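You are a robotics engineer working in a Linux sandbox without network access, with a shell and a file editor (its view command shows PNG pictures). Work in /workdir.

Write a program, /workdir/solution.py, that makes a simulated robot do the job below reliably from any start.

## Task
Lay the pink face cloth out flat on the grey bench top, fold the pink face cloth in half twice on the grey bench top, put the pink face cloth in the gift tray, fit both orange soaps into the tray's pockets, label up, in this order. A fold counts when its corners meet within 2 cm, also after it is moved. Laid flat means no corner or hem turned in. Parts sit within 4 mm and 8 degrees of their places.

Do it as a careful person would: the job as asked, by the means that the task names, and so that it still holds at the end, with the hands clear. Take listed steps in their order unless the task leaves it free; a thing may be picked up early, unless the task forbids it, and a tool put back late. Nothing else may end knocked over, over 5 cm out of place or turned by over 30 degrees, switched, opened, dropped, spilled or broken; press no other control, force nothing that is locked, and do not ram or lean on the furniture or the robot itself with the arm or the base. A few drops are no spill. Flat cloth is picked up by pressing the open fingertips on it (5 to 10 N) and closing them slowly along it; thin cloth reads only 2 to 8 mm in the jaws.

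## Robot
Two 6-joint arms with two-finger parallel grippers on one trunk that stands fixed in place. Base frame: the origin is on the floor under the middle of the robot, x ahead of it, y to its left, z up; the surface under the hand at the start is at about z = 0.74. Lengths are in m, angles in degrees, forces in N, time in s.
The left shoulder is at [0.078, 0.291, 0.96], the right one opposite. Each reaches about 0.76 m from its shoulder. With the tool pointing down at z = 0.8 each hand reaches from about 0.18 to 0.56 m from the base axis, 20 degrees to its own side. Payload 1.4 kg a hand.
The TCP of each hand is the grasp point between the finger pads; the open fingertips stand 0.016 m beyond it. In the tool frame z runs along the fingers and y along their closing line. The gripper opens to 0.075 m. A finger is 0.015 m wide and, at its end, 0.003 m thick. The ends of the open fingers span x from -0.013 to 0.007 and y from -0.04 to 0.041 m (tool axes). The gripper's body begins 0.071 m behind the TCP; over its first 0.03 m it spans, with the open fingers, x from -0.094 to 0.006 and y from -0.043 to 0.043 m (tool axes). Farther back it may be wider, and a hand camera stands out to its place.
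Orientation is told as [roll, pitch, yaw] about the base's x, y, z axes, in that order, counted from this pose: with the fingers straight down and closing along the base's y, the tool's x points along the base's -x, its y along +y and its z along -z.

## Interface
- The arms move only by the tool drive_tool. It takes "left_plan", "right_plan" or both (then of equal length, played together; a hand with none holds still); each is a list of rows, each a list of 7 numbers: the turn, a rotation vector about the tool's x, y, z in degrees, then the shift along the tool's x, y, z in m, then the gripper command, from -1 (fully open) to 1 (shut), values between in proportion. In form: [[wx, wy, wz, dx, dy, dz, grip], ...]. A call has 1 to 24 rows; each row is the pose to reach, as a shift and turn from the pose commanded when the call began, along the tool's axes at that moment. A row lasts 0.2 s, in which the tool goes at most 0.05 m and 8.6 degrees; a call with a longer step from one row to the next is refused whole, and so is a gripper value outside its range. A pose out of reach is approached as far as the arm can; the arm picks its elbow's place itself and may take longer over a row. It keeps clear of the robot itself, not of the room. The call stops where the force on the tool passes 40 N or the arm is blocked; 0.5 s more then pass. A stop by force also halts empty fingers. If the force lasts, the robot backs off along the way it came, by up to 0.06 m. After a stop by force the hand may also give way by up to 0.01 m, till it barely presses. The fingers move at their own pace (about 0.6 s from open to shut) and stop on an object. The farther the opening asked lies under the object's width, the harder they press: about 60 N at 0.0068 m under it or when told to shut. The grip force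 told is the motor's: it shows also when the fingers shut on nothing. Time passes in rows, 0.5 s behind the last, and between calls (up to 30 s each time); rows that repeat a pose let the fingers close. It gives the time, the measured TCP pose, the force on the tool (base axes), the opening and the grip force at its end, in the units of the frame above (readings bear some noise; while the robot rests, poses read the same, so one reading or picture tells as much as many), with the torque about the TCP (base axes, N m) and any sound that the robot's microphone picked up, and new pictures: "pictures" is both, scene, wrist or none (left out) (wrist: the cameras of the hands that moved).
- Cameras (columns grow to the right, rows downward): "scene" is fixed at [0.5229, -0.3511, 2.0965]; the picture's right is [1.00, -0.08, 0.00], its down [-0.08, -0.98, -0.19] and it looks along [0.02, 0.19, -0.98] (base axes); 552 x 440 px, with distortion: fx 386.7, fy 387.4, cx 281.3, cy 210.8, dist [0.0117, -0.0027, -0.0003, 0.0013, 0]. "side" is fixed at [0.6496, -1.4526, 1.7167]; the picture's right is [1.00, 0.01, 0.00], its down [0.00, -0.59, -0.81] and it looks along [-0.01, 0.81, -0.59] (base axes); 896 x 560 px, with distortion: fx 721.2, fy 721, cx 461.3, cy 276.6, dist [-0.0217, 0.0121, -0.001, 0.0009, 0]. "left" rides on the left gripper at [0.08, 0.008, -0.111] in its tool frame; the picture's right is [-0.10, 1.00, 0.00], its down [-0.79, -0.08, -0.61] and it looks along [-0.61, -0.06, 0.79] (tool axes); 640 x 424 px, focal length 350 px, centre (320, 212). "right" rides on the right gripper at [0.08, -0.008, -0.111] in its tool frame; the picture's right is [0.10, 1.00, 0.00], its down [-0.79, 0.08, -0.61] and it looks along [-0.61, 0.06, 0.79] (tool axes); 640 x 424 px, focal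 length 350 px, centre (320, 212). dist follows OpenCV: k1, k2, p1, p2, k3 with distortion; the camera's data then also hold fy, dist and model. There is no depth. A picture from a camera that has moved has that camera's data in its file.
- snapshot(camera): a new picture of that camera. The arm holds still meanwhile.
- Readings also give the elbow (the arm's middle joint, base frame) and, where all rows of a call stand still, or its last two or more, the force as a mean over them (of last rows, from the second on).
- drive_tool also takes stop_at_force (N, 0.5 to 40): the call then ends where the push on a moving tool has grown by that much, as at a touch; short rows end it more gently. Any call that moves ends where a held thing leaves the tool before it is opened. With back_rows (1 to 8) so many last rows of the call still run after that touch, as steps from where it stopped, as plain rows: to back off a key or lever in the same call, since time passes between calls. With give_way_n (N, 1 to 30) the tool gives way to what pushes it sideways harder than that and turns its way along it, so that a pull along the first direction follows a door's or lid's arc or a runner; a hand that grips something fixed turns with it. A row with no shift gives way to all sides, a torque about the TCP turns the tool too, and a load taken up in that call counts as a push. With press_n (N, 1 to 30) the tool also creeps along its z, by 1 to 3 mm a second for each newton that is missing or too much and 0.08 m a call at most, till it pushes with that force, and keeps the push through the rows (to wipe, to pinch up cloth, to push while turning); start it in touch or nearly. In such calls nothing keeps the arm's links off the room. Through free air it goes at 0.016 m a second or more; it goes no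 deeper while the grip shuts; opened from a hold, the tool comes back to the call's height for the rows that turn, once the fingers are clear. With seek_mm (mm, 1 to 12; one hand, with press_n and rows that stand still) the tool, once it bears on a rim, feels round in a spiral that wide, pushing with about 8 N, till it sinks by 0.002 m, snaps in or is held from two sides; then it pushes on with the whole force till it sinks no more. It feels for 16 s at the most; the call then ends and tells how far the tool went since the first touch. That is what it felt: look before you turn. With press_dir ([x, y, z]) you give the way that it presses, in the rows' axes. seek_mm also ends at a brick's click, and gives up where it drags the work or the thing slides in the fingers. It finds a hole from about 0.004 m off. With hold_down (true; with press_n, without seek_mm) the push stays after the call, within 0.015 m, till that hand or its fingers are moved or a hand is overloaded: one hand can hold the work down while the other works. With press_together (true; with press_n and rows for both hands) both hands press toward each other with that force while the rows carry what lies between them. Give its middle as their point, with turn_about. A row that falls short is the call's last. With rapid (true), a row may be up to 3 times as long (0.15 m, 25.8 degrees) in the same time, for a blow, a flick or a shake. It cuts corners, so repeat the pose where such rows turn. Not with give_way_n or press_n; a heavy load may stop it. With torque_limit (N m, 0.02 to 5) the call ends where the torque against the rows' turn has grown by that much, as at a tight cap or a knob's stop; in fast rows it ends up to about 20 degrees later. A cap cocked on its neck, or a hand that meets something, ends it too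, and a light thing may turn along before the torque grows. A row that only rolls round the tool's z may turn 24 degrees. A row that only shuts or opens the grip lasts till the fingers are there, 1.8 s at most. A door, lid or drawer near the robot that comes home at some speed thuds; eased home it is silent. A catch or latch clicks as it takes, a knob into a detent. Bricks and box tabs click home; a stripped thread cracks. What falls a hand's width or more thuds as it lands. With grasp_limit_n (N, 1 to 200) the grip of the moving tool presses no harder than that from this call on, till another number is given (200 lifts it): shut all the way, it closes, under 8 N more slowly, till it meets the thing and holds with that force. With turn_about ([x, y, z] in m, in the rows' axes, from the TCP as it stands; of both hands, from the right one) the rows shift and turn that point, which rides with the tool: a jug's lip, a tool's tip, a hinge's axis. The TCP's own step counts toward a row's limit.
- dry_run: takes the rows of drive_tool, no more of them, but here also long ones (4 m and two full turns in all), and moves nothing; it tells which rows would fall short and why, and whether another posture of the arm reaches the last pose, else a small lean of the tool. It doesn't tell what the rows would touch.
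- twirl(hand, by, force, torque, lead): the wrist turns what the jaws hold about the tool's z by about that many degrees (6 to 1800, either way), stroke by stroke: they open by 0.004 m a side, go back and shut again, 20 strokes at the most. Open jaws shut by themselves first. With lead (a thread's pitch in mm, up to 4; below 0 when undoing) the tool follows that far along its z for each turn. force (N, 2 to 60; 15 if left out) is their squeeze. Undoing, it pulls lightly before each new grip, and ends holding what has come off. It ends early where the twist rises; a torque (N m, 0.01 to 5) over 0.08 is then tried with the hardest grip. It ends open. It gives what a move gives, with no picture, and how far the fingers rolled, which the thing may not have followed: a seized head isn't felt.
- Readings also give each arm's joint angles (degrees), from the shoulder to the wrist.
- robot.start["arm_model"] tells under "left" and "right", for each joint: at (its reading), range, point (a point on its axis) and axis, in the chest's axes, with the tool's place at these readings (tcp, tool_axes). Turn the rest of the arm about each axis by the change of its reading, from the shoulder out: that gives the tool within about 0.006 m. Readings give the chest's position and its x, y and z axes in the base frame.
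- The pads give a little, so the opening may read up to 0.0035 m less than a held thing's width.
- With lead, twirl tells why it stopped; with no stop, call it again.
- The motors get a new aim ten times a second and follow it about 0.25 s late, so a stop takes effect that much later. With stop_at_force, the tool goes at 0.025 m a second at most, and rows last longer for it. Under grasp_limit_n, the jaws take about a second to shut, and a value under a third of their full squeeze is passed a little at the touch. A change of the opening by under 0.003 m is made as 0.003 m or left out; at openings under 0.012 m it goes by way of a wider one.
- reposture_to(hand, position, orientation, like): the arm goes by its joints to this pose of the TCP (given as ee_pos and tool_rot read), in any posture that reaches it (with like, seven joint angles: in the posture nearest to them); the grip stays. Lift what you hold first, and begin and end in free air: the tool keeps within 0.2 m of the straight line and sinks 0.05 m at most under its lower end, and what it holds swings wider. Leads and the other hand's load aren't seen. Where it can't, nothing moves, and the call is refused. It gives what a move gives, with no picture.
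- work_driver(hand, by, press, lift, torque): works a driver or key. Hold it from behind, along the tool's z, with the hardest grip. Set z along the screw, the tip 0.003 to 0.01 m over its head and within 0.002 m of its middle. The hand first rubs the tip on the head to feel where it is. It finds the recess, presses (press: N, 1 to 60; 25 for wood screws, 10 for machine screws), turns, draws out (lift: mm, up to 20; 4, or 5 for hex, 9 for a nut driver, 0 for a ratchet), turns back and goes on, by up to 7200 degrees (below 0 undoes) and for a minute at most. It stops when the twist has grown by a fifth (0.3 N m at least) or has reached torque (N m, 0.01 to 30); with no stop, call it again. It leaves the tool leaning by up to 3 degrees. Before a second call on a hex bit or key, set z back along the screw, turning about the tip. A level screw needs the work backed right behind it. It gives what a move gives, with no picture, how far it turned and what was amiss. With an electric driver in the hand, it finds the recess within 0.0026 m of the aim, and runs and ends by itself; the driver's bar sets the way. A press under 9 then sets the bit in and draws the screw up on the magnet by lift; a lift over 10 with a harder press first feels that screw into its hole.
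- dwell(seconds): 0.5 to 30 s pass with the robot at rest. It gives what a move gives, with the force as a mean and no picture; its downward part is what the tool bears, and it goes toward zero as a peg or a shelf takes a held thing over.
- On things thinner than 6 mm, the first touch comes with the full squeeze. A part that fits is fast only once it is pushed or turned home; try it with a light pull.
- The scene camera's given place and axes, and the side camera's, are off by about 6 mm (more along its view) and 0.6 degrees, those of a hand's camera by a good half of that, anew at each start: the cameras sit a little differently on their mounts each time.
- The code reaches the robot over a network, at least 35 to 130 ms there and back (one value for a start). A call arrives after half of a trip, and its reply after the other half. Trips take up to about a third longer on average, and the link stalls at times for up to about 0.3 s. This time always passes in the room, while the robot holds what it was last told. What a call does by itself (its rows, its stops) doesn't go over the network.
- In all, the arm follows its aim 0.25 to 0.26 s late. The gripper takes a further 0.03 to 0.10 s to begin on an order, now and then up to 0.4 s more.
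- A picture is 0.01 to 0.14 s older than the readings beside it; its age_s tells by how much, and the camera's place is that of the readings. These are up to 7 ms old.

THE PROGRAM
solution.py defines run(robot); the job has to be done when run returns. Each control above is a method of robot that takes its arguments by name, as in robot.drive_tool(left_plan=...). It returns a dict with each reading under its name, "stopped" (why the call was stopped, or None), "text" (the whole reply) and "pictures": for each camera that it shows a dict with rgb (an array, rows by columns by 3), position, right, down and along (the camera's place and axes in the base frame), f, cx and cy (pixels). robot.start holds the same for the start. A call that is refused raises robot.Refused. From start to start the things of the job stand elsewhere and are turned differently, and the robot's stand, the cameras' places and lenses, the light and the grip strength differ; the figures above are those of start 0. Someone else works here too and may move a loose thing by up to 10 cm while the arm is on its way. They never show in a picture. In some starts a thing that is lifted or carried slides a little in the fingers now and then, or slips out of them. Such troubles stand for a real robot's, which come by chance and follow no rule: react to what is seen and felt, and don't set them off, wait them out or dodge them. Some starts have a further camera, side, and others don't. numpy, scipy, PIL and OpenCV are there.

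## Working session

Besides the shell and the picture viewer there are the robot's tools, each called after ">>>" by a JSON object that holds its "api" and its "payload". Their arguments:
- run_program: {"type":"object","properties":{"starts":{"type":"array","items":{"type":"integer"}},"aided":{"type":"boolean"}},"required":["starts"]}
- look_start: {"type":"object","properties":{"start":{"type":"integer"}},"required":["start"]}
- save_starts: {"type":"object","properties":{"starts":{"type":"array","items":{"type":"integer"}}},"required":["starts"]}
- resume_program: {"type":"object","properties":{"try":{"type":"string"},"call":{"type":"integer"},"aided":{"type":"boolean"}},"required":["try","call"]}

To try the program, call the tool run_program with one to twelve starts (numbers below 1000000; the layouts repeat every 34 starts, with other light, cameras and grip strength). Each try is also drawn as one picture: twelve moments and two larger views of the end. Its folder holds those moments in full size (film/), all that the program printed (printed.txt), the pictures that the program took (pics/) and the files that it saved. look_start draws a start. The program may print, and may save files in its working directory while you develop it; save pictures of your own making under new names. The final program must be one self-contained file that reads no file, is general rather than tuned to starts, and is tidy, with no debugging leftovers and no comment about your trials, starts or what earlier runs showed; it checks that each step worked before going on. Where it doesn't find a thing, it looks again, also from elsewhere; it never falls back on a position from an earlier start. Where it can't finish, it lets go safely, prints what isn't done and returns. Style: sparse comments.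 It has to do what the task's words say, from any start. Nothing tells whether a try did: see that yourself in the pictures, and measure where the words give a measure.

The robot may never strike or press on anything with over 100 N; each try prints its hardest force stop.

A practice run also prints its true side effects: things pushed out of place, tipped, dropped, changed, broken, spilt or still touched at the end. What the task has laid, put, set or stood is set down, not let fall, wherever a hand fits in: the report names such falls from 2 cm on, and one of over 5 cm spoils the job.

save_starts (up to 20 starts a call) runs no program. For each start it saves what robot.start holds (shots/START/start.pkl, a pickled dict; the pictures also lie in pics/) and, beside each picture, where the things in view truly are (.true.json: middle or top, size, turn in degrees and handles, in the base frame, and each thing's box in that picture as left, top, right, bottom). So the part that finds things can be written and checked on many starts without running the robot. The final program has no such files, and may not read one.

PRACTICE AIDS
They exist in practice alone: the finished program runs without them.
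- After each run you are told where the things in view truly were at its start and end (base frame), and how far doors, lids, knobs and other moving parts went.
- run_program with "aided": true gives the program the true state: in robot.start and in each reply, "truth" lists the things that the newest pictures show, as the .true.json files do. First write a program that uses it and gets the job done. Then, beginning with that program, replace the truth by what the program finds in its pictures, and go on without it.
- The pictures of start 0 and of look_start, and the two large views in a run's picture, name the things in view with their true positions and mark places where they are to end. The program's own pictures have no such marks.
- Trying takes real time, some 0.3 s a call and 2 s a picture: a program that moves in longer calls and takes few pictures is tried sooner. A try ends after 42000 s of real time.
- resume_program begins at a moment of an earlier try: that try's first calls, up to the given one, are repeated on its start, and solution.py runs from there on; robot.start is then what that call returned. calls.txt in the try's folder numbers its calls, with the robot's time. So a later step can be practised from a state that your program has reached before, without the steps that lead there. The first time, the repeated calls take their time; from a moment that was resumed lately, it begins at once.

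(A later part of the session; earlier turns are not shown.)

```bash
cd /workdir; cat src/f_soap.py src/z_dev.py src/x28.py src/x29.py; cat sm2.sh; head -c 600 keys.py
```

```text
# ---------------------------------------------------------------- the soaps

def seat_of(tray, pocket, flip=0, lift=0.0):
    """The pose of a soap in a pocket, or `lift` above that."""
    return carried(tray, (POCKETS[pocket] + UP * (SOAP[2] - POCKET_DEPTH + lift), rz(math.radians(90 + flip))))


def hand_for(soap, held):
    """The hand's pose that puts a soap, `held` so in its frame, at a pose."""
    R = soap[1] @ held[1].T
    return soap[0] - R @ held[0], R


def misfit(soap, tray, pocket):
    """How a soap lies off its seat: the shift in the tray's axes, the yaw and the tilt."""
    p, R = within(seat_of(tray, pocket), soap)
    return p, wrap(bearing(R[:, 0]), 180), math.degrees(math.acos(min(R[2, 2], 1)))


class Soaps:
    def __init__(self, rig):
        self.rig = rig
        self.seated = set()

    def is_placed(self, soap, tray):
        return any(norm(misfit(soap, tray, k)[0][:2]) < 0.04 for k in self.seated)

    def survey(self):
        tray = self.rig.search(find_tray, 'the tray')
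        soaps = self.rig.search(lambda view: [s for s in find_soaps(view) if not self.is_placed(s, tray)], 'a soap')
        log('SURVEY', NOW[0], tray[0], round(bearing(tray[1][:, 0])), [s[0] for s in soaps], DBG); DBG.clear()  #DEV
        return tray, soaps

    def plan(self, soap, tray):
        """Hand, hold, pocket and flip with which the hand reaches both the soap and its seat."""
        def strain(hand, p, R):
            out = np.r_[unit(p[:2] - base_of(hand)[:2]), 0]
            if not reaches(hand, p, R):
                return math.inf
            return 5 * sum(not reaches(hand, p + k * out + z * UP, R)
                           for k, z in ((-0.01, -0.01), (-0.025, 0), (0.015, 0.02), (0.03, 0.04)))

        plans = []
        for hand, yaw, pitch in itertools.product(HANDS, (90, -90, 0, 180), range(-36, 41, 4)):
            R = tool(yaw, pitch)
            held = within((-TIP * R[:, 2] + 0.009 * abs(R[2, 0]) * UP, R), (np.zeros(3), np.eye(3)))
            cost = 0.6 * abs(pitch) + 6 * (yaw % 180 == 0) + strain(hand, *hand_for(soap, held))
            for pocket, flip in itertools.product({0, 1} - self.seated, (0, 180)) if cost < math.inf else ():
                plans.append((cost + strain(hand, *hand_for(seat_of(tray, pocket, flip), held)),
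                              hand, held, pocket, flip))
        plans = [p for p in plans if p[0] < math.inf]
        return min(plans, key=lambda p: p[0])[1:] if plans else None

    def reach(self, hand, soap, held, lift=0.0):
        p, R = hand_for(soap, held)
        end = tips(p, R)
        return leaning(hand, end[:2], end[2] - BENCH + lift, R)

    def bring(self, hand, pose, step=0.012, within=0.001):
        """Go to a pose with care and take a picture there."""
        done = self.rig.move({hand: [(*pose, None)]}, step=step, hold=1)
        self.rig.settle([hand], within, 3)
        self.rig.stay([hand], pictures='wrist')
        dev_show(self.rig, hand, 'bring')  #DEV
        return done

    def look_for(self, hand, soap, tray):
        """The soap nearest to where one is expected, as the hand's camera sees it, or None."""
        view, xy = self.rig.hand_view(hand), soap[0][:2]
        rough = sorted(find_soaps(view, xy - 0.17, xy + 0.17, soap[0][2]), key=lambda s: norm(s[0] - soap[0]))
        for guess in rough + [soap]:
            found = sight_soap(view, guess)
            log('  soap', guess[0], DBG, None if found is None else dev_pose(found)); DBG.clear()  #DEV
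            if found is not None and not self.is_placed(found, tray):
                flip = 180 * (found[1][:, 0] @ soap[1][:, 0] < 0)
                return found[0], found[1] @ rz(math.radians(flip))
        return None

    def take(self, hand, soap, held, tray):
        """Grip a soap and lift it; returns how it then lies in the hand and where it lay, or None."""
        rig = self.rig
        size = 2 * abs(held[1][1]) @ SOAP
        rig.travel({hand: self.reach(hand, soap, held, 0.11)}, size + 0.018,
                   then={hand: [(*self.reach(hand, soap, held, 0.075), None)]}, hold=1, pictures='wrist')
        for look in range(4):
            seen = self.look_for(hand, soap, tray)
            if seen is None:
                return None
            soap, moved = seen, norm(seen[0] - soap[0])
            if look and moved < 0.008:
                break
            self.bring(hand, self.reach(hand, soap, held, 0.06 if moved > 0.06 else 0.026), 0.02, 0.002)
        self.bring(hand, self.reach(hand, soap, held), 0.008, 0.002)
        log('  at soap', dev_pose(within(rig.pose(hand), sight_soap(rig.hand_view(hand), soap) or soap)), 'want', dev_pose(held), DBG); DBG.clear()  #DEV
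        rig.grip([hand], 0.0, hold=3, grasp_limit_n=20)
        dev_show(rig, hand, 'grip')  #DEV
        if abs(rig.width(hand) - size) > 0.006:
            return None
        rig.move({hand: [(*self.reach(hand, soap, held, 0.056), None)]}, step=0.014, hold=1, pictures='wrist')
        held = self.in_hand(hand, rig.hand_view(hand), held)
        return held and (held, soap)

    def in_hand(self, hand, view, held):
        """How the soap now lies in the hand; None if it is gone."""
        if self.rig.width(hand) < 0.03:
            return None
        pose = self.rig.pose(hand)
        seen = sight_soap(view, carried(pose, held), 0.005)
        log('  held', None if seen is None else dev_pose(within(pose, seen)), DBG); DBG.clear()  #DEV
        return held if seen is None else within(pose, seen)

    def take_stock(self, hand, held, tray):
        """How the soap lies in the hand and where the tray is, by the last picture; None if either is lost."""
        view = self.rig.hand_view(hand)
        held = self.in_hand(hand, view, held)
        if held is None:
            return None
        view.hide(points_of(carried(self.rig.pose(hand), held), CUBE * (SOAP + 0.001)))
        tray = sight_tray(view, tray)
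        log('  tray', None if tray is None else dev_pose(tray), DBG); DBG.clear()  #DEV
        return tray and (held, tray)

    def set_in(self, hand, held, tray, pocket, flip):
        """Steer the held soap over the pocket by sight and circle it in; returns the tray's pose, or None."""
        rig = self.rig

        def at(xy, height):
            p, R = seat_of(tray, pocket, flip, POCKET_DEPTH + height)
            return self.reach(hand, (p + np.r_[xy, 0], R), held)

        if not rig.travel({hand: at((0, 0), 0.037)}, hold=1, pictures='wrist'):
            return None
        looks, pushes, pushed = 0, 0, False
        while pushes < 6 and looks < 8:
            stock = self.take_stock(hand, held, tray)
            if stock is None:
                return None
            held, tray = stock
            soap = carried(rig.pose(hand), held)
            off, yaw, tilt = misfit(soap, tray, pocket)
            log(f'  MISFIT {off * 1000} {yaw:.1f} {tilt:.1f} | {dev_misfit()}')  #DEV
            bias = 0.002 * bool(pushes) * heading(120 * pushes)
            looks += 1
            if pushed and off[2] < POCKET_DEPTH - 0.0028 and abs(off[:2]).max() < 0.0035:
                rig.grip([hand], rig.width(hand) + 0.009, hold=2)
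                rig.move({hand: [(*self.reach(hand, soap, held, 0.035), None)]}, step=0.01, hold=1, pictures='wrist')
                return tray
            if pushed:
                rig.move({hand: [(*at(bias, 0.012), None)]}, step=0.01)
                looks, pushes, pushed = 0, pushes + 1, False
            elif (off[2] < POCKET_DEPTH + 0.01 and abs(yaw) < 2 + 0.5 * looks
                  and norm(soap[0][:2] - seat_of(tray, pocket)[0][:2] - bias) < 0.001 + 0.0004 * looks):
                radii = np.array([0, 2, 3, 4, 4, 5, 5, 6, 6, 7, 7, 7, 6, 5, 4, 2, 0]) / 1000
                rig.move({hand: [(*at(bias + r * heading(51 * k), -0.003 - 0.0005 * k), None)
                                 for k, r in enumerate(radii)]}, step=0.007, hold=1, pictures='wrist')
                dev_show(rig, hand, 'lower')  #DEV
                looks, pushed = 0, True
                continue
            self.bring(hand, at(bias, 0.02 if norm(off[:2]) > 0.015 else 0.006))
        return None

    def put_back(self, hand, held, soap):
        rig = self.rig
        rig.rise([hand], 0.09)
        rig.travel({hand: self.reach(hand, soap, held, 0.05)})
        rig.move({hand: [(*self.reach(hand, soap, held, -0.002), None)]}, step=0.01, hold=1)
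        rig.grip([hand], rig.width(hand) + 0.015, hold=2)

    def is_seated(self, hand, tray, pocket):
        view = self.rig.hand_view(hand)
        soap, tray = sight_soap(view, seat_of(tray, pocket), 0.004), sight_tray(view, tray)
        if soap is None or tray is None:
            log('  SEATED?', DBG); DBG.clear()  #DEV
            return False
        off, yaw, tilt = misfit(soap, tray, pocket)
        log(f'  SEATED {off * 1000} {yaw:.1f} {tilt:.1f} | {dev_misfit()}', DBG); DBG.clear()  #DEV
        return abs(off[:2]).max() < 0.004 and off[2] < 0.0025 and abs(yaw) < 6 and tilt < 10

    def move_one(self, soap, tray, hand, held, pocket, flip):
        log('PLAN', hand, dev_pose(held), pocket, flip)  #DEV
        taken = self.take(hand, soap, held, tray)
        if taken:
            tray = self.set_in(hand, taken[0], tray, pocket, flip)
            if tray and self.is_seated(hand, tray, pocket):
                self.seated.add(pocket)
            elif self.rig.width(hand) > 0.03 and self.rig.squeeze(hand) > 3:
                self.put_back(hand, *taken)

    def fill(self):
        for _ in range(VAR.get('soap_attempts', 8)):
            tray, soaps = self.survey()
            for soap in soaps:
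                plan = self.plan(soap, tray)
                if plan:
                    self.move_one(soap, tray, *plan)
                    break
            if len(self.seated) == 2:
                return
        raise Failed(f'{2 - len(self.seated)} of the soaps not seated')
import time, traceback
np.set_printoptions(precision=3, suppress=True, linewidth=220)
LOG = open('log.txt', 'w'); T0 = time.time(); TRUTH = {}; NOW = [0]; VAR = {}
def log(*a): print(*a, file=LOG, flush=True)
def dev_reply(r):
    NOW[0] = r.get('time_s', NOW[0])
    soaps = []
    for t in r.get('truth') or []:
        TRUTH[t['name']] = t
        if 'guest soap' in t['name']: soaps.append(t)
    if soaps: TRUTH['soaps'] = soaps
    extra = [l for l in r['text'].split('\n') if l.startswith(('stopped', 'left hand', 'right hand', 'sound', 'heard'))]
    if extra: log('  |', str(extra)[:230])
def dev_show(rig, hands, tag):
    for h in ([hands] if isinstance(hands, str) else hands):
        p, R = rig.pose(h); L = rig.reply
        log(f"  {tag:7s} t={L['time_s']:.0f} {h[0]} p={p} e={((p - rig.arms[h].goal[0]) * 1000).round(1)} rot={np.round(L[h + '_tool_rot'])} F={np.round(L.get(h + '_mean force', L[h + '_wrist_force']))} w={L[h + '_width']} ff={L[h + '_finger_force']}")
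def dev_side(rig):
    try: dev_reply(rig.robot.snapshot(camera='side'))
    except Exception: pass
def dev_outline(o):
    c = TRUTH.get('pink face cloth'); s = ''
    if c:
        oc = np.array(c['own_corners']); s = f"open={c['lies_open']} top={c['top_z']} oc={oc.round(3).tolist()}"
    log(f"LOOK t={NOW[0]:.0f}/{time.time() - T0:.0f} area={o.area / CLOTH ** 2:.2f} angles={[round(k.angle) for k in o.corners]} {s}")
def dev_gaps(tag, u, v):
    c = TRUTH.get('pink face cloth')
    if not c: return
    oc = np.array(c['own_corners']); B = np.array([u, v])
    log('GAPS', tag, ' '.join(f"{i}-{j}:{((B @ (oc[i, :2] - oc[j, :2])) * 1000).round().astype(int).tolist()}" for i, j in ((1, 0), (2, 3), (0, 3), (1, 2))), 'z', ((oc[:, 2] - BENCH) * 1000).round().astype(int).tolist(), 'max', round(1000 * max(norm(a[:2] - b[:2]) for a in oc for b in oc)))
def which(robot):
    k = np.array(robot.start['pictures']['scene']['position'])
    return min(KEYS, key=lambda i: np.linalg.norm(KEYS[i] - k))

def dev_pose(pose): return f"{(pose[0] * 1000).round(1)} {Rot.from_matrix(pose[1]).as_euler('xyz', degrees=True).round(1)}".replace('  ', ' ')
def dev_misfit():
    t = TRUTH.get('wooden gift tray')
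    if not t: return ''
    tray = level_pose(t['centre'], 0.772, t['yaw'])
    fits = [(misfit(level_pose(s['centre'], s['centre'][2], s['yaw']), tray, k), s['tilt']) for s in TRUTH.get('soaps', []) for k in (0, 1)]
    return ' '.join(f"true {(f[0][0] * 1000).round(1)} {f[0][1]:.0f} {f[1]}" for f in fits if norm(f[0][0][:2]) < 0.04) + f" tray {t['centre'][:2]} {t['yaw']}"

def dev_resync(rig):
    for h in HANDS:
        R = tool(55 * SIGN[h]); p = over((0.21, 0.53 * SIGN[h]), 0.17, R)
        rig.reply = rig.robot.reposture_to(hand=h, position=p.tolist(), orientation=Rot.from_matrix(R @ DOWN).as_euler('xyz', degrees=True).tolist())
        rig.arms[h].sent = rig.arms[h].goal = (p, R)
def true_pairs(u, v):
    """fold 1: {hand: top - bottom}"""
    oc = np.array(TRUTH['pink face cloth']['own_corners']); k = np.argsort(-oc[:, :2] @ v); out = {}
    for h, pair in zip(HANDS, (k[:2], k[2:])):
        b, t = pair[np.argsort(oc[pair, 2])]; out[h] = (t, b)
    return out
def dev_state(tag, u, v):
    c = TRUTH['pink face cloth']; oc = np.array(c['own_corners']); B = np.array([u, v]); P = VAR.get('pairs')
    if not P: return
    r = lambda a: np.round(np.asarray(a) * 1000).astype(int).tolist()
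    A, Bq, C, D = P['right'][1], P['right'][0], P['left'][0], P['left'][1]
    d = lambda i, j: r(B @ (oc[i, :2] - oc[j, :2]))
    far = norm(oc[A, :2] - oc[D, :2]) > 0.15
    log('ST', tag, f"B-A{d(Bq, A)} C-D{d(C, D)}" if far else f"B{d(Bq, A)} C{d(C, A)} D{d(D, A)} max={round(1000 * max(norm(a[:2] - b[:2]) for a in oc for b in oc))}",
        'z', r(oc[[A, Bq, C, D], 2] - BENCH), 'A', r(B @ oc[A, :2]), *(['D', r(B @ oc[D, :2])] if far else []), 'top', r(c['top_z'] - BENCH), f't={NOW[0]:.0f}')
    SHOTS.append((NOW[0], tag, oc[[A, Bq, C, D]].tolist())); __import__('json').dump(SHOTS, open('shots.json', 'w'))
SHOTS = []
dev_gaps = dev_state
def dev_track(tag, job, u, v):
    """own corners (ordered as at the flat look) and fingertips, in u, v"""
    oc = np.array(TRUTH['pink face cloth']['own_corners'])[VAR['order']]; B = np.array([u, v])
    r = lambda a: np.round(np.asarray(a) * 1000).astype(int).tolist()
    f = lambda p: r(np.r_[B @ p[:2], p[2] - BENCH])
    log('TR', tag, 'L tip', f(tips(*job.rig.pose('left'))), 'C', f(oc[0]), 'D', f(oc[3]), 'sh', r(B @ job.shift['left']), '| R tip', f(tips(*job.rig.pose('right'))), 'B', f(oc[1]), 'A', f(oc[2]), 'sh', r(B @ job.shift['right']), 'top', r(TRUTH['pink face cloth']['top_z'] - BENCH))
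def dev_order(quad):
    oc = np.array(TRUTH['pink face cloth']['own_corners'])[:, :2]
    VAR['order'] = k = [int(np.argmin(np.linalg.norm((oc - oc.mean(0)) - (q - quad.mean(0)), axis=1))) for q in quad]
    VAR['pairs'] = dict(left=(k[0], k[3]), right=(k[1], k[2]))
def dev_bite(job, spots, u, v):
    job.rig.stay(HANDS, pictures='wrist'); dev_reply(job.rig.robot.snapshot(camera='scene')); dev_track('pinch', job, u, v)
    oc = np.array(TRUTH['pink face cloth']['own_corners'])[VAR['order']]
    log('BITE', *[f"{h[0]} gauged {(s.at - s.mark) @ u * 1000:.0f} true {265 - (oc[j, :2] - oc[i, :2]) @ u * 1000:.0f}" for (h, s), (i, j) in zip(spots.items(), ((0, 3), (1, 2)))])
def dev_view(job, tag, hand, xy, way):
    P = VAR['pairs']; oc = np.array(TRUTH['pink face cloth']['own_corners'])[[P['right'][1], P['right'][0], P['left'][0], P['left'][1]]]
    rig = job.rig; pic = dict(rig.reply['pictures'][hand]); pic['rgb'] = np.asarray(pic['rgb'], np.uint8)
    __import__('pickle').dump(dict(pic=pic, pose=rig.pose(hand), hand=hand, xy=xy + job.shift[hand], way=way, oc=oc, mounts=rig.arms[hand].mounts, floor=job.floor[hand]), open(f'view_{tag}_{NOW[0]:.0f}.pkl', 'wb'))
    log('  view', tag, hand)

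def dev_tray(job, o):
    w = job.spine; c = points_of(job.tray, BED)[:2]; rel = (o.points - c) @ np.array([w, left_of(w)]).T
    log('BED along', (rel[:, 0].min() * 1000).round(), (rel[:, 0].max() * 1000).round(), 'across', (rel[:, 1].min() * 1000).round(), (rel[:, 1].max() * 1000).round(), 'area', round(o.area / CLOTH ** 2, 3), 'overhang', round(job.overhang(o), 3), 'tray', job.tray[0][:2].round(3))
def quiet(f):
    def g(*a, **k):
        try: return f(*a, **k)
        except (KeyError, TypeError): return None
    return g
dev_state, dev_track, dev_order, dev_misfit = map(quiet, (dev_state, dev_track, dev_order, dev_misfit))
STARTS=[1,2,3,4,5,9,10,12,19,22,26,29]
def defaults():
    VAR.update(cap=365, attempts=9, gap=0.018, s3=0.045, d3=0.042, soap_attempts=4, lands=dict(
        high=lambda W:[(W,0.15),(W-0.012,0.112),(W-0.045,0.088),(0.04,0.062),(0.018,0.036),(0.006,0.023),(0,0.016)],
        low=lambda W:[(W+0.03,0.15),(W+0.02,0.115),(W-0.01,0.082),(W-0.05,0.058),(0.035,0.043),(0.014,0.025),(0,0.016)],
        arc=lambda W:[(0.06,0.15),(0.058,0.112),(0.045,0.08),(0.027,0.05),(0.012,0.03),(0.004,0.021),(0,0.016)]))
def run(robot):
    try: main(robot)
    except Exception: log('  | EXC',traceback.format_exc()[-600:])
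def main(robot):
    dev_reply(robot.start); n=which(robot); i=STARTS.index(n) if n in STARTS else 0; defaults()
    rig=Rig(robot); job=Cloth(rig); kinds=['high','low','arc']
    o=job.fold(job.look())
    for k in range(3):
        if NOW[0]>400: break
        VAR['land']=kinds[(i+k*(1+i//3%2))%3]
        if k: VAR['d3']=0.038
        o,ok=job.put_in(o)
        if not ok: break
    rig.park()
def setup(robot):
    dev_reply(robot.start); rig=Rig(robot); job=Cloth(rig)
    for h in HANDS: rig.arms[h].width=0.0012 if h=='left' else 0.0
    rig.stay(HANDS,pictures='wrist')
    oc=np.array(TRUTH['pink face cloth']['own_corners'])
    k=np.argsort(-oc[:,1]); l=k[:2][np.argsort(oc[k[:2],0])]; r=k[2:][np.argsort(oc[k[2:],0])]
    VAR['order']=[l[0],r[0],r[1],l[1]]
    v=unit(oc[l[1],:2]-oc[r[1],:2]); u=-left_of(v); VAR['uv']=u,v
    pins={}
    for h in HANDS:
        p,R=rig.pose(h); t=tips(p,R); job.floor[h]=t[2]-BENCH-0.008-0.003
        pins[h]=Spot(t[:2]-0.003*u,None,tool(yaw_of(R),pitch_of(R)),-u)
    return rig,job,pins,u,v
def run(robot):
    try:
        rig,job,pins,u,v=setup(robot); dev_track('start',job,u,v)
        for w,z in ((0.014,0),(0.022,0),(0.03,0),(0.038,0),(0.046,0),(0.046,0.009),(0.046,0.022),(0.046,0.047)):
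            rig.move(job.paths({h:[s.stop(w,job.floor[h]+0.008+z,-0.3*w)] for h,s in pins.items()}),step=0.02,pictures='wrist')
            dev_track(f'{w} {z}',job,u,v)
    except Exception: log('  | EXC',traceback.format_exc()[-600:])
r=$1; shift
for n in "$@"; do echo == $n $(grep -h "^LOOK\|^PULL\|^LAY\|^NOTE doubled\|^FOLD" runs/${r}_start$n/log.txt | sed 's/LOOK t=\([0-9]*\).*area=\([0-9.]*\).*/\2/; s/PULL.*/P/; s/LAY \(.\).*/L\1/; s/NOTE doubled/d/; s/FOLD/F/' | tr '\n' ' '); grep -h "^ST \(fold\|stow\|held$X\)\|^STOW\|^BED\|  |\|None\|Failed\|^NOTE [tc]\|^SLIDE\|pinch .* r .*w=0.0\(0[7-9]\|1\)" runs/${r}_start$n/log.txt | sed 's/np.float64//g; s/p=.*rot=/rot=/; s/ A \[[^]]*\]//; s/ D \[[^]]*\]//; s/, /,/g; s/ area.*overhang//; s/tray \[.*//' | tr -d "'" | cut -c1-${W:-120}; done
KEYS= {0: [0.5229, -0.3511, 2.0965], 1: [0.714, -0.3639, 2.1057], 2: [0.797, -0.1178, 2.093], 3: [0.4942, 0.3049, 2.0258], 4: [0.6223, -0.3479, 2.1127], 5: [0.4034, -0.0348, 2.1077], 6: [0.5946, 0.2754, 2.0359], 7: [0.5277, 0.2607, 2.0621], 8: [0.7397, -0.2101, 2.1163], 9: [0.6429, -0.1826, 2.1044], 10: [0.7607, 0.1437, 2.0873], 11: [0.8035, 0.1129, 2.0745], 12: [0.7441, -0.4067, 2.0466], 13: [0.3264, -0.0575, 2.0821], 14: [0.7221, 0.1651, 2.0787], 15: [0.4911, -0.2925, 2.0989], 16: [0.6945, -0.3607, 2.138], 17: [0.5243, -0.3061, 2.1474], 18: [0.1679, 0.4354, 2.1281], 19: [0.8094, 0.187, 2.070
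```

```bash
cd /workdir; for f in r1 r2 r3 r4; do echo "## $f"; cat $f.py; done; python3 r4.py 041 040 039 2>&1 | head -80
```

```text
## r1
import re,glob,sys,numpy as np
rows=[]
for d in sorted(sum([glob.glob(f'runs/{r}_start*') for r in sys.argv[1:]],[])):
    L=open(d+'/log.txt').read().split('\n')
    for i,l in enumerate(L):
        if l.startswith('ST fold1'):
            j=max(k for k in range(i) if L[k].startswith('FOLD1'))
            seg=L[j:i+1]
            tr=[s for s in seg if s.startswith('TR lay')]
            if not tr: continue
            n=lambda s:[np.array(eval(x)) for x in re.findall(r'\[[^\]]*\]',s)]
            t=n(tr[-1]); f=n(l)
            if 'B-A' not in l: continue
            bite={s.split()[1][0]:list(map(float,s.split()[2:])) for s in seg if s.startswith('BITE') and 'gauged' not in s}
            for s in seg:
                if s.startswith('BITE') and 'gauged' in s: w=s.split(); bite={'l':[float(w[3]),float(w[5])],'r':[float(w[8]),float(w[10])]}
            pin={s.split()[2]:float(re.search(r'w=([\d.]+)',s).group(1)) for s in seg if s.strip().startswith(('pinch','regrip'))}
            lv={s.split()[1]:re.findall(r'=(-?[\d.]+)',s) for s in seg if 'LEVEL' in s}
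            car={}
            for s in seg:
                if s.strip().startswith('carry'): car.setdefault(s.split()[2],[]).append(float(re.search(r'w=([\d.]+)',s).group(1)))
            for h,(tip,c,b,sh),gap,fin in (('l',t[0:4],f[1],f[4]),('r',t[4:8],f[0],f[3])):
                print(d[5:].ljust(12),h,'bite',bite.get(h,[0,0])[:2],'w',pin.get(h),car[h][0],car[h][3],'tip-base',(tip-b).tolist(),'corner-tip',(c-tip).tolist(),'corner-base',(c-b)[:2].tolist(),'moved',(fin-b[:2]).tolist(),'GAP',gap.tolist(),lv[h][1:])
## r2
import re,glob,sys,numpy as np
n=lambda s:[np.array(eval(x),float) for x in re.findall(r'\[[^\[\]]*\]',s)]
out={'l':[],'r':[]}
for d in sorted(sum([glob.glob(f'runs/{r}_start*') for r in sys.argv[1:]],[])):
    L=open(d+'/log.txt').read().split('\n')
    for i,l in enumerate(L):
        if l.startswith('ST fold1') and 'B-A' in l:
            j=max(k for k in range(i) if L[k].startswith('FOLD1'))
            seg=L[j:i+1]
            tr={}
            for s in seg:
                if s.startswith('TR'): tr.setdefault(s.split()[1],[]).append(n(s))
            if 'pinch' not in tr or 'low' not in tr: continue
            oc0=np.array(eval([s for s in L[:j] if s.startswith('LOOK')][-1].split('oc=')[1]))*1000
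            oc1=np.array(eval([s for s in seg if s.startswith('LOOK')][-1].split('oc=')[1]))*1000
            P=tr['pinch'][0]; D,A=P[2][:2],P[6][:2]
            best=None
            for a in np.radians(np.arange(-25,25,0.02)):
                B=np.array([[np.cos(a),np.sin(a)],[-np.sin(a),np.cos(a)]]); q=oc0[:,:2]@B.T
                e=np.linalg.norm(q-D,axis=1).min()+np.linalg.norm(q-A,axis=1).min()
                if best is None or e<best[0]: best=e,B,q
            e,B,q=best; idx=lambda p:int(np.argmin(np.linalg.norm(q-p[:2],axis=1)))
            f=np.c_[oc1[:,:2]@B.T,oc1[:,2]-740]
            for h,o in (('l',0),('r',4)):
                c,b=idx(P[o+1]),idx(P[o+2]); ref=tr['lay'][-1][o+2]
                r=lambda a:np.round(a).astype(int).tolist()
                s=f'{d[5:]:12s} {h} base z{ref[2]:.0f} '
                for k in ('placed','low'):
                    t=tr[k][0]; s+=f'| {k} tip{r((t[o]-ref)[::2])} c{r((t[o+1]-ref)[::2])} b{r((t[o+2]-ref)[0])} '
                s+=f'| end c{r((f[c]-ref)[::2])} b{r((f[b]-ref)[0])} GAP {r((f[c]-f[b])[0])} unroll {r((f[c]-tr["low"][0][o+1])[0])}'
                s+=' '+[x for x in seg if x.startswith('BITE')][0].split(' r ')[h=='r'].replace('BITE l','').replace('gauged','g').replace('true','t')
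                s+=' trim '+[x for x in seg if 'LEVEL '+h in x][0].split('trim=')[1]
                out[h].append(s.replace(', ',','))
for h in out: print('\n'.join(out[h]))
## r3
import re,glob,sys,numpy as np
n=lambda s:[np.array(eval(x),float) for x in re.findall(r'\[[^\[\]]*\]',s)]
rows=[]
for d in sorted(sum([glob.glob(f'runs/{r}_start*') for r in sys.argv[1:]],[])):
    L=open(d+'/log.txt').read().split('\n')
    for i,l in enumerate(L):
        if l.startswith('ST fold1') and 'B-A' in l:
            j=max(k for k in range(i) if L[k].startswith('FOLD1'))
            seg=L[j:i+1]
            tr=[n(s) for s in seg if s.startswith('TR lay')]
            if len(tr)<3: continue
            f=n(l); g={}
            for s in seg:
                if s.startswith('BITE'):
                    w=s.split()
                    if 'gauged' in s: g={'l':float(w[3]),'r':float(w[8])}
                    else: g[w[1][0]]=float(w[2])
            W={s.split()[2]:float(re.search(r'w=([\d.]+)',s).group(1))*1000 for s in seg if s.strip().startswith('carry') and float(re.search(r'w=([\d.]+)',s).group(1))<0.01}
            fl={s.split()[1]:float(s.split('level=')[1])-1.5 for s in seg if s.strip().startswith('gauge')}
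            top=[int(s.split('top')[1]) for s in seg if s.startswith('TR lay')]
            r=lambda a:np.round(a).astype(int).tolist()
            o=f'{d[5:]:12s} GAP {f[1][0]:3.0f} {f[0][0]:3.0f} mean {(f[0][0]+f[1][0])/2:5.1f} v {(f[0][1]+f[1][1])/2:5.1f}'
            row=[(f[0][0]+f[1][0])/2]
            for h,k in (('l',0),('r',4)):
                t=tr[-1]; c=t[k+1]-t[k+2]; 
                o+=f' | g{g[h]:.0f} w{W[h]:.1f} c{r(c[::2])} c2{r((tr[1][k+1]-t[k+2])[::2])} tip{r((t[k]-t[k+2])[0])},{r(t[k][2]-fl[h])} bmv{r(t[k+2][0]-tr[0][k+2][0])} bz{t[k+2][2]:.0f} ds{r([tr[1][k+3][0]-tr[0][k+3][0],t[k+3][0]-tr[1][k+3][0]])}'
            rows.append((row[0],o.replace(', ',',')))
for _,o in sorted(rows): print(o)
## r4
import re,glob,sys,numpy as np
n=lambda s:[np.array(eval(x),float) for x in re.findall(r'\[[^\[\]]*\]',s)]
rows=[]; X=[]
for d in sorted(sum([glob.glob(f'runs/{r}_start*') for r in sys.argv[1:]],[])):
    L=open(d+'/log.txt').read().split('\n')
    for i,l in enumerate(L):
        if l.startswith('ST fold1') and 'B-A' in l:
            j=max(k for k in range(i) if L[k].startswith('FOLD1'))
            seg=L[j:i+1]
            tr=[n(s) for s in seg if s.startswith('TR lay')]
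            if len(tr)<3: continue
            f=n(l); g={}
            oc0=np.array(eval([s for s in L[:j] if s.startswith('LOOK')][-1].split('oc=')[1]))[:,:2]*1000
            k=np.argsort(oc0[:,0]); u=oc0[k[2:]].mean(0)-oc0[k[:2]].mean(0); u/=np.linalg.norm(u); v=np.array([-u[1],u[0]])
            q=oc0@np.array([u,v]).T; far=q[k[2:]]; far=far[np.argsort(-far[:,1])]
            for s in seg:
                if s.startswith('BITE'):
                    w=s.split()
                    if 'gauged' in s: g={'l':float(w[3]),'r':float(w[8])}
                    else: g[w[1][0]]=float(w[2])
            W={s.split()[2]:float(re.search(r'w=([\d.]+)',s).group(1))*1000 for s in seg if s.strip().startswith('carry') and float(re.search(r'w=([\d.]+)',s).group(1))<0.01}
            s0={}
            for s in seg:
                if s.strip().startswith('sight') and 'None' not in s:
                    s0.setdefault(s.split()[1][0],[]).append([np.array(list(map(float,x.split()))) for x in re.findall(r'\[([^\]]*)\]',s)])
            o=f'{d[5:]:12s} GAP {f[1][0]:3.0f} {f[0][0]:3.0f} mean {(f[0][0]+f[1][0])/2:5.1f} v {(f[0][1]+f[1][1])/2:5.1f}'
            row=[(f[0][0]+f[1][0])/2,(f[0][1]+f[1][1])/2]
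            for h,k,fr in (('l',0,far[0]),('r',4,far[1])):
                t=tr[-1]; slide=fr[0]-tr[0][k+2][0]; seen=(s0[h][-1][0]+s0[h][-1][1]-s0[h][-3][1])@u
                o+=f' | g{g[h]:.0f} w{W[h]:.1f} slide {slide:.0f} seen {seen:.0f} sum {slide+seen:.0f}'
                row+=[g[h],W[h],slide,seen]
            rows.append((row[0],o.replace(', ',','))); X.append(row+[int(d[5:8])])
for _,o in sorted(rows): print(o)
np.save('v/r4.npy',X)
041_start5   GAP -25 -12 mean -18.5 v  -7.0 | g29 w2.3 slide 113 seen -5 sum 107 | g29 w3.6 slide 109 seen 8 sum 117
041_start4   GAP -14 -10 mean -12.0 v  -6.0 | g23 w4.0 slide 126 seen -13 sum 113 | g28 w3.5 slide 113 seen 1 sum 114
041_start19  GAP  -5 -12 mean  -8.5 v -14.5 | g22 w3.6 slide 125 seen -7 sum 118 | g32 w2.7 slide 101 seen 16 sum 117
039_start22  GAP  -8  -8 mean  -8.0 v  -6.0 | g26 w3.0 slide 105 seen 8 sum 113 | g25 w3.2 slide 94 seen 15 sum 108
040_start17  GAP  -5  -9 mean  -7.0 v  -8.5 | g38 w3.8 slide 120 seen 2 sum 121 | g32 w4.9 slide 105 seen 21 sum 126
041_start12  GAP   0 -14 mean  -7.0 v -11.5 | g24 w3.9 slide 113 seen -8 sum 106 | g26 w3.7 slide 99 seen 13 sum 112
040_start6   GAP  -7  -6 mean  -6.5 v  -5.0 | g32 w5.0 slide 138 seen -17 sum 120 | g33 w4.7 slide 119 seen 13 sum 132
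039_start3   GAP   1 -11 mean  -5.0 v  -8.5 | g36 w3.8 slide 120 seen -1 sum 119 | g25 w2.1 slide 83 seen 31 sum 114
041_start22  GAP  -3  -7 mean  -5.0 v -11.5 | g24 w4.6 slide 101 seen 13 sum 114 | g28 w3.4 slide 114 seen 1 sum 116
040_start21  GAP   1  -5 mean  -2.0 v -10.5 | g32 w4.0 slide 117 seen -3 sum 114 | g27 w4.0 slide 126 seen -9 sum 117
041_start10  GAP   1  -5 mean  -2.0 v -12.0 | g28 w4.0 slide 122 seen -4 sum 118 | g31 w3.5 slide 124 seen -8 sum 116
040_start14  GAP   8  -7 mean   0.5 v -12.5 | g24 w6.4 slide 121 seen -7 sum 114 | g29 w4.6 slide 114 seen -3 sum 111
039_start2   GAP  10  -8 mean   1.0 v -15.0 | g31 w4.6 slide 125 seen 4 sum 129 | g33 w4.6 slide 127 seen 7 sum 134
041_start29  GAP  -2   4 mean   1.0 v  -8.5 | g30 w4.0 slide 129 seen -16 sum 113 | g31 w3.7 slide 116 seen 3 sum 119
040_start13  GAP  14 -11 mean   1.5 v -21.5 | g22 w2.5 slide 119 seen -6 sum 113 | g30 w4.5 slide 117 seen -4 sum 114
040_start16  GAP   3   0 mean   1.5 v -12.0 | g25 w3.1 slide 114 seen -1 sum 113 | g28 w3.6 slide 110 seen 3 sum 113
039_start12  GAP  12  -6 mean   3.0 v -12.5 | g24 w4.6 slide 120 seen -18 sum 102 | g31 w3.7 slide 106 seen 7 sum 113
040_start11  GAP   3   3 mean   3.0 v  -8.0 | g26 w4.2 slide 112 seen -6 sum 106 | g31 w4.5 slide 108 seen 8 sum 116
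040_start0   GAP   8   2 mean   5.0 v  -5.5 | g31 w4.8 slide 124 seen -11 sum 113 | g30 w4.5 slide 111 seen 2 sum 113
041_start26  GAP   2   9 mean   5.5 v  -5.0 | g30 w3.3 slide 118 seen -4 sum 114 | g28 w3.3 slide 104 seen 20 sum 124
041_start2   GAP  14   3 mean   8.5 v  -9.5 | g24 w3.8 slide 119 seen 5 sum 124 | g30 w4.6 slide 114 seen 5 sum 119
041_start9   GAP  16   6 mean  11.0 v -13.0 | g26 w4.5 slide 108 seen 5 sum 113 | g31 w3.8 slide 113 seen -1 sum 112
040_start7   GAP  21   4 mean  12.5 v  -9.0 | g26 w4.0 slide 113 seen 3 sum 116 | g21 w3.6 slide 106 seen 2 sum 108
040_start20  GAP  29  10 mean  19.5 v -11.0 | g26 w4.2 slide 116 seen 2 sum 118 | g32 w3.6 slide 105 seen 12 sum 117
040_start23  GAP  20  19 mean  19.5 v   3.5 | g25 w4.3 slide 124 seen -9 sum 115 | g17 w3.5 slide 82 seen 23 sum 104
```

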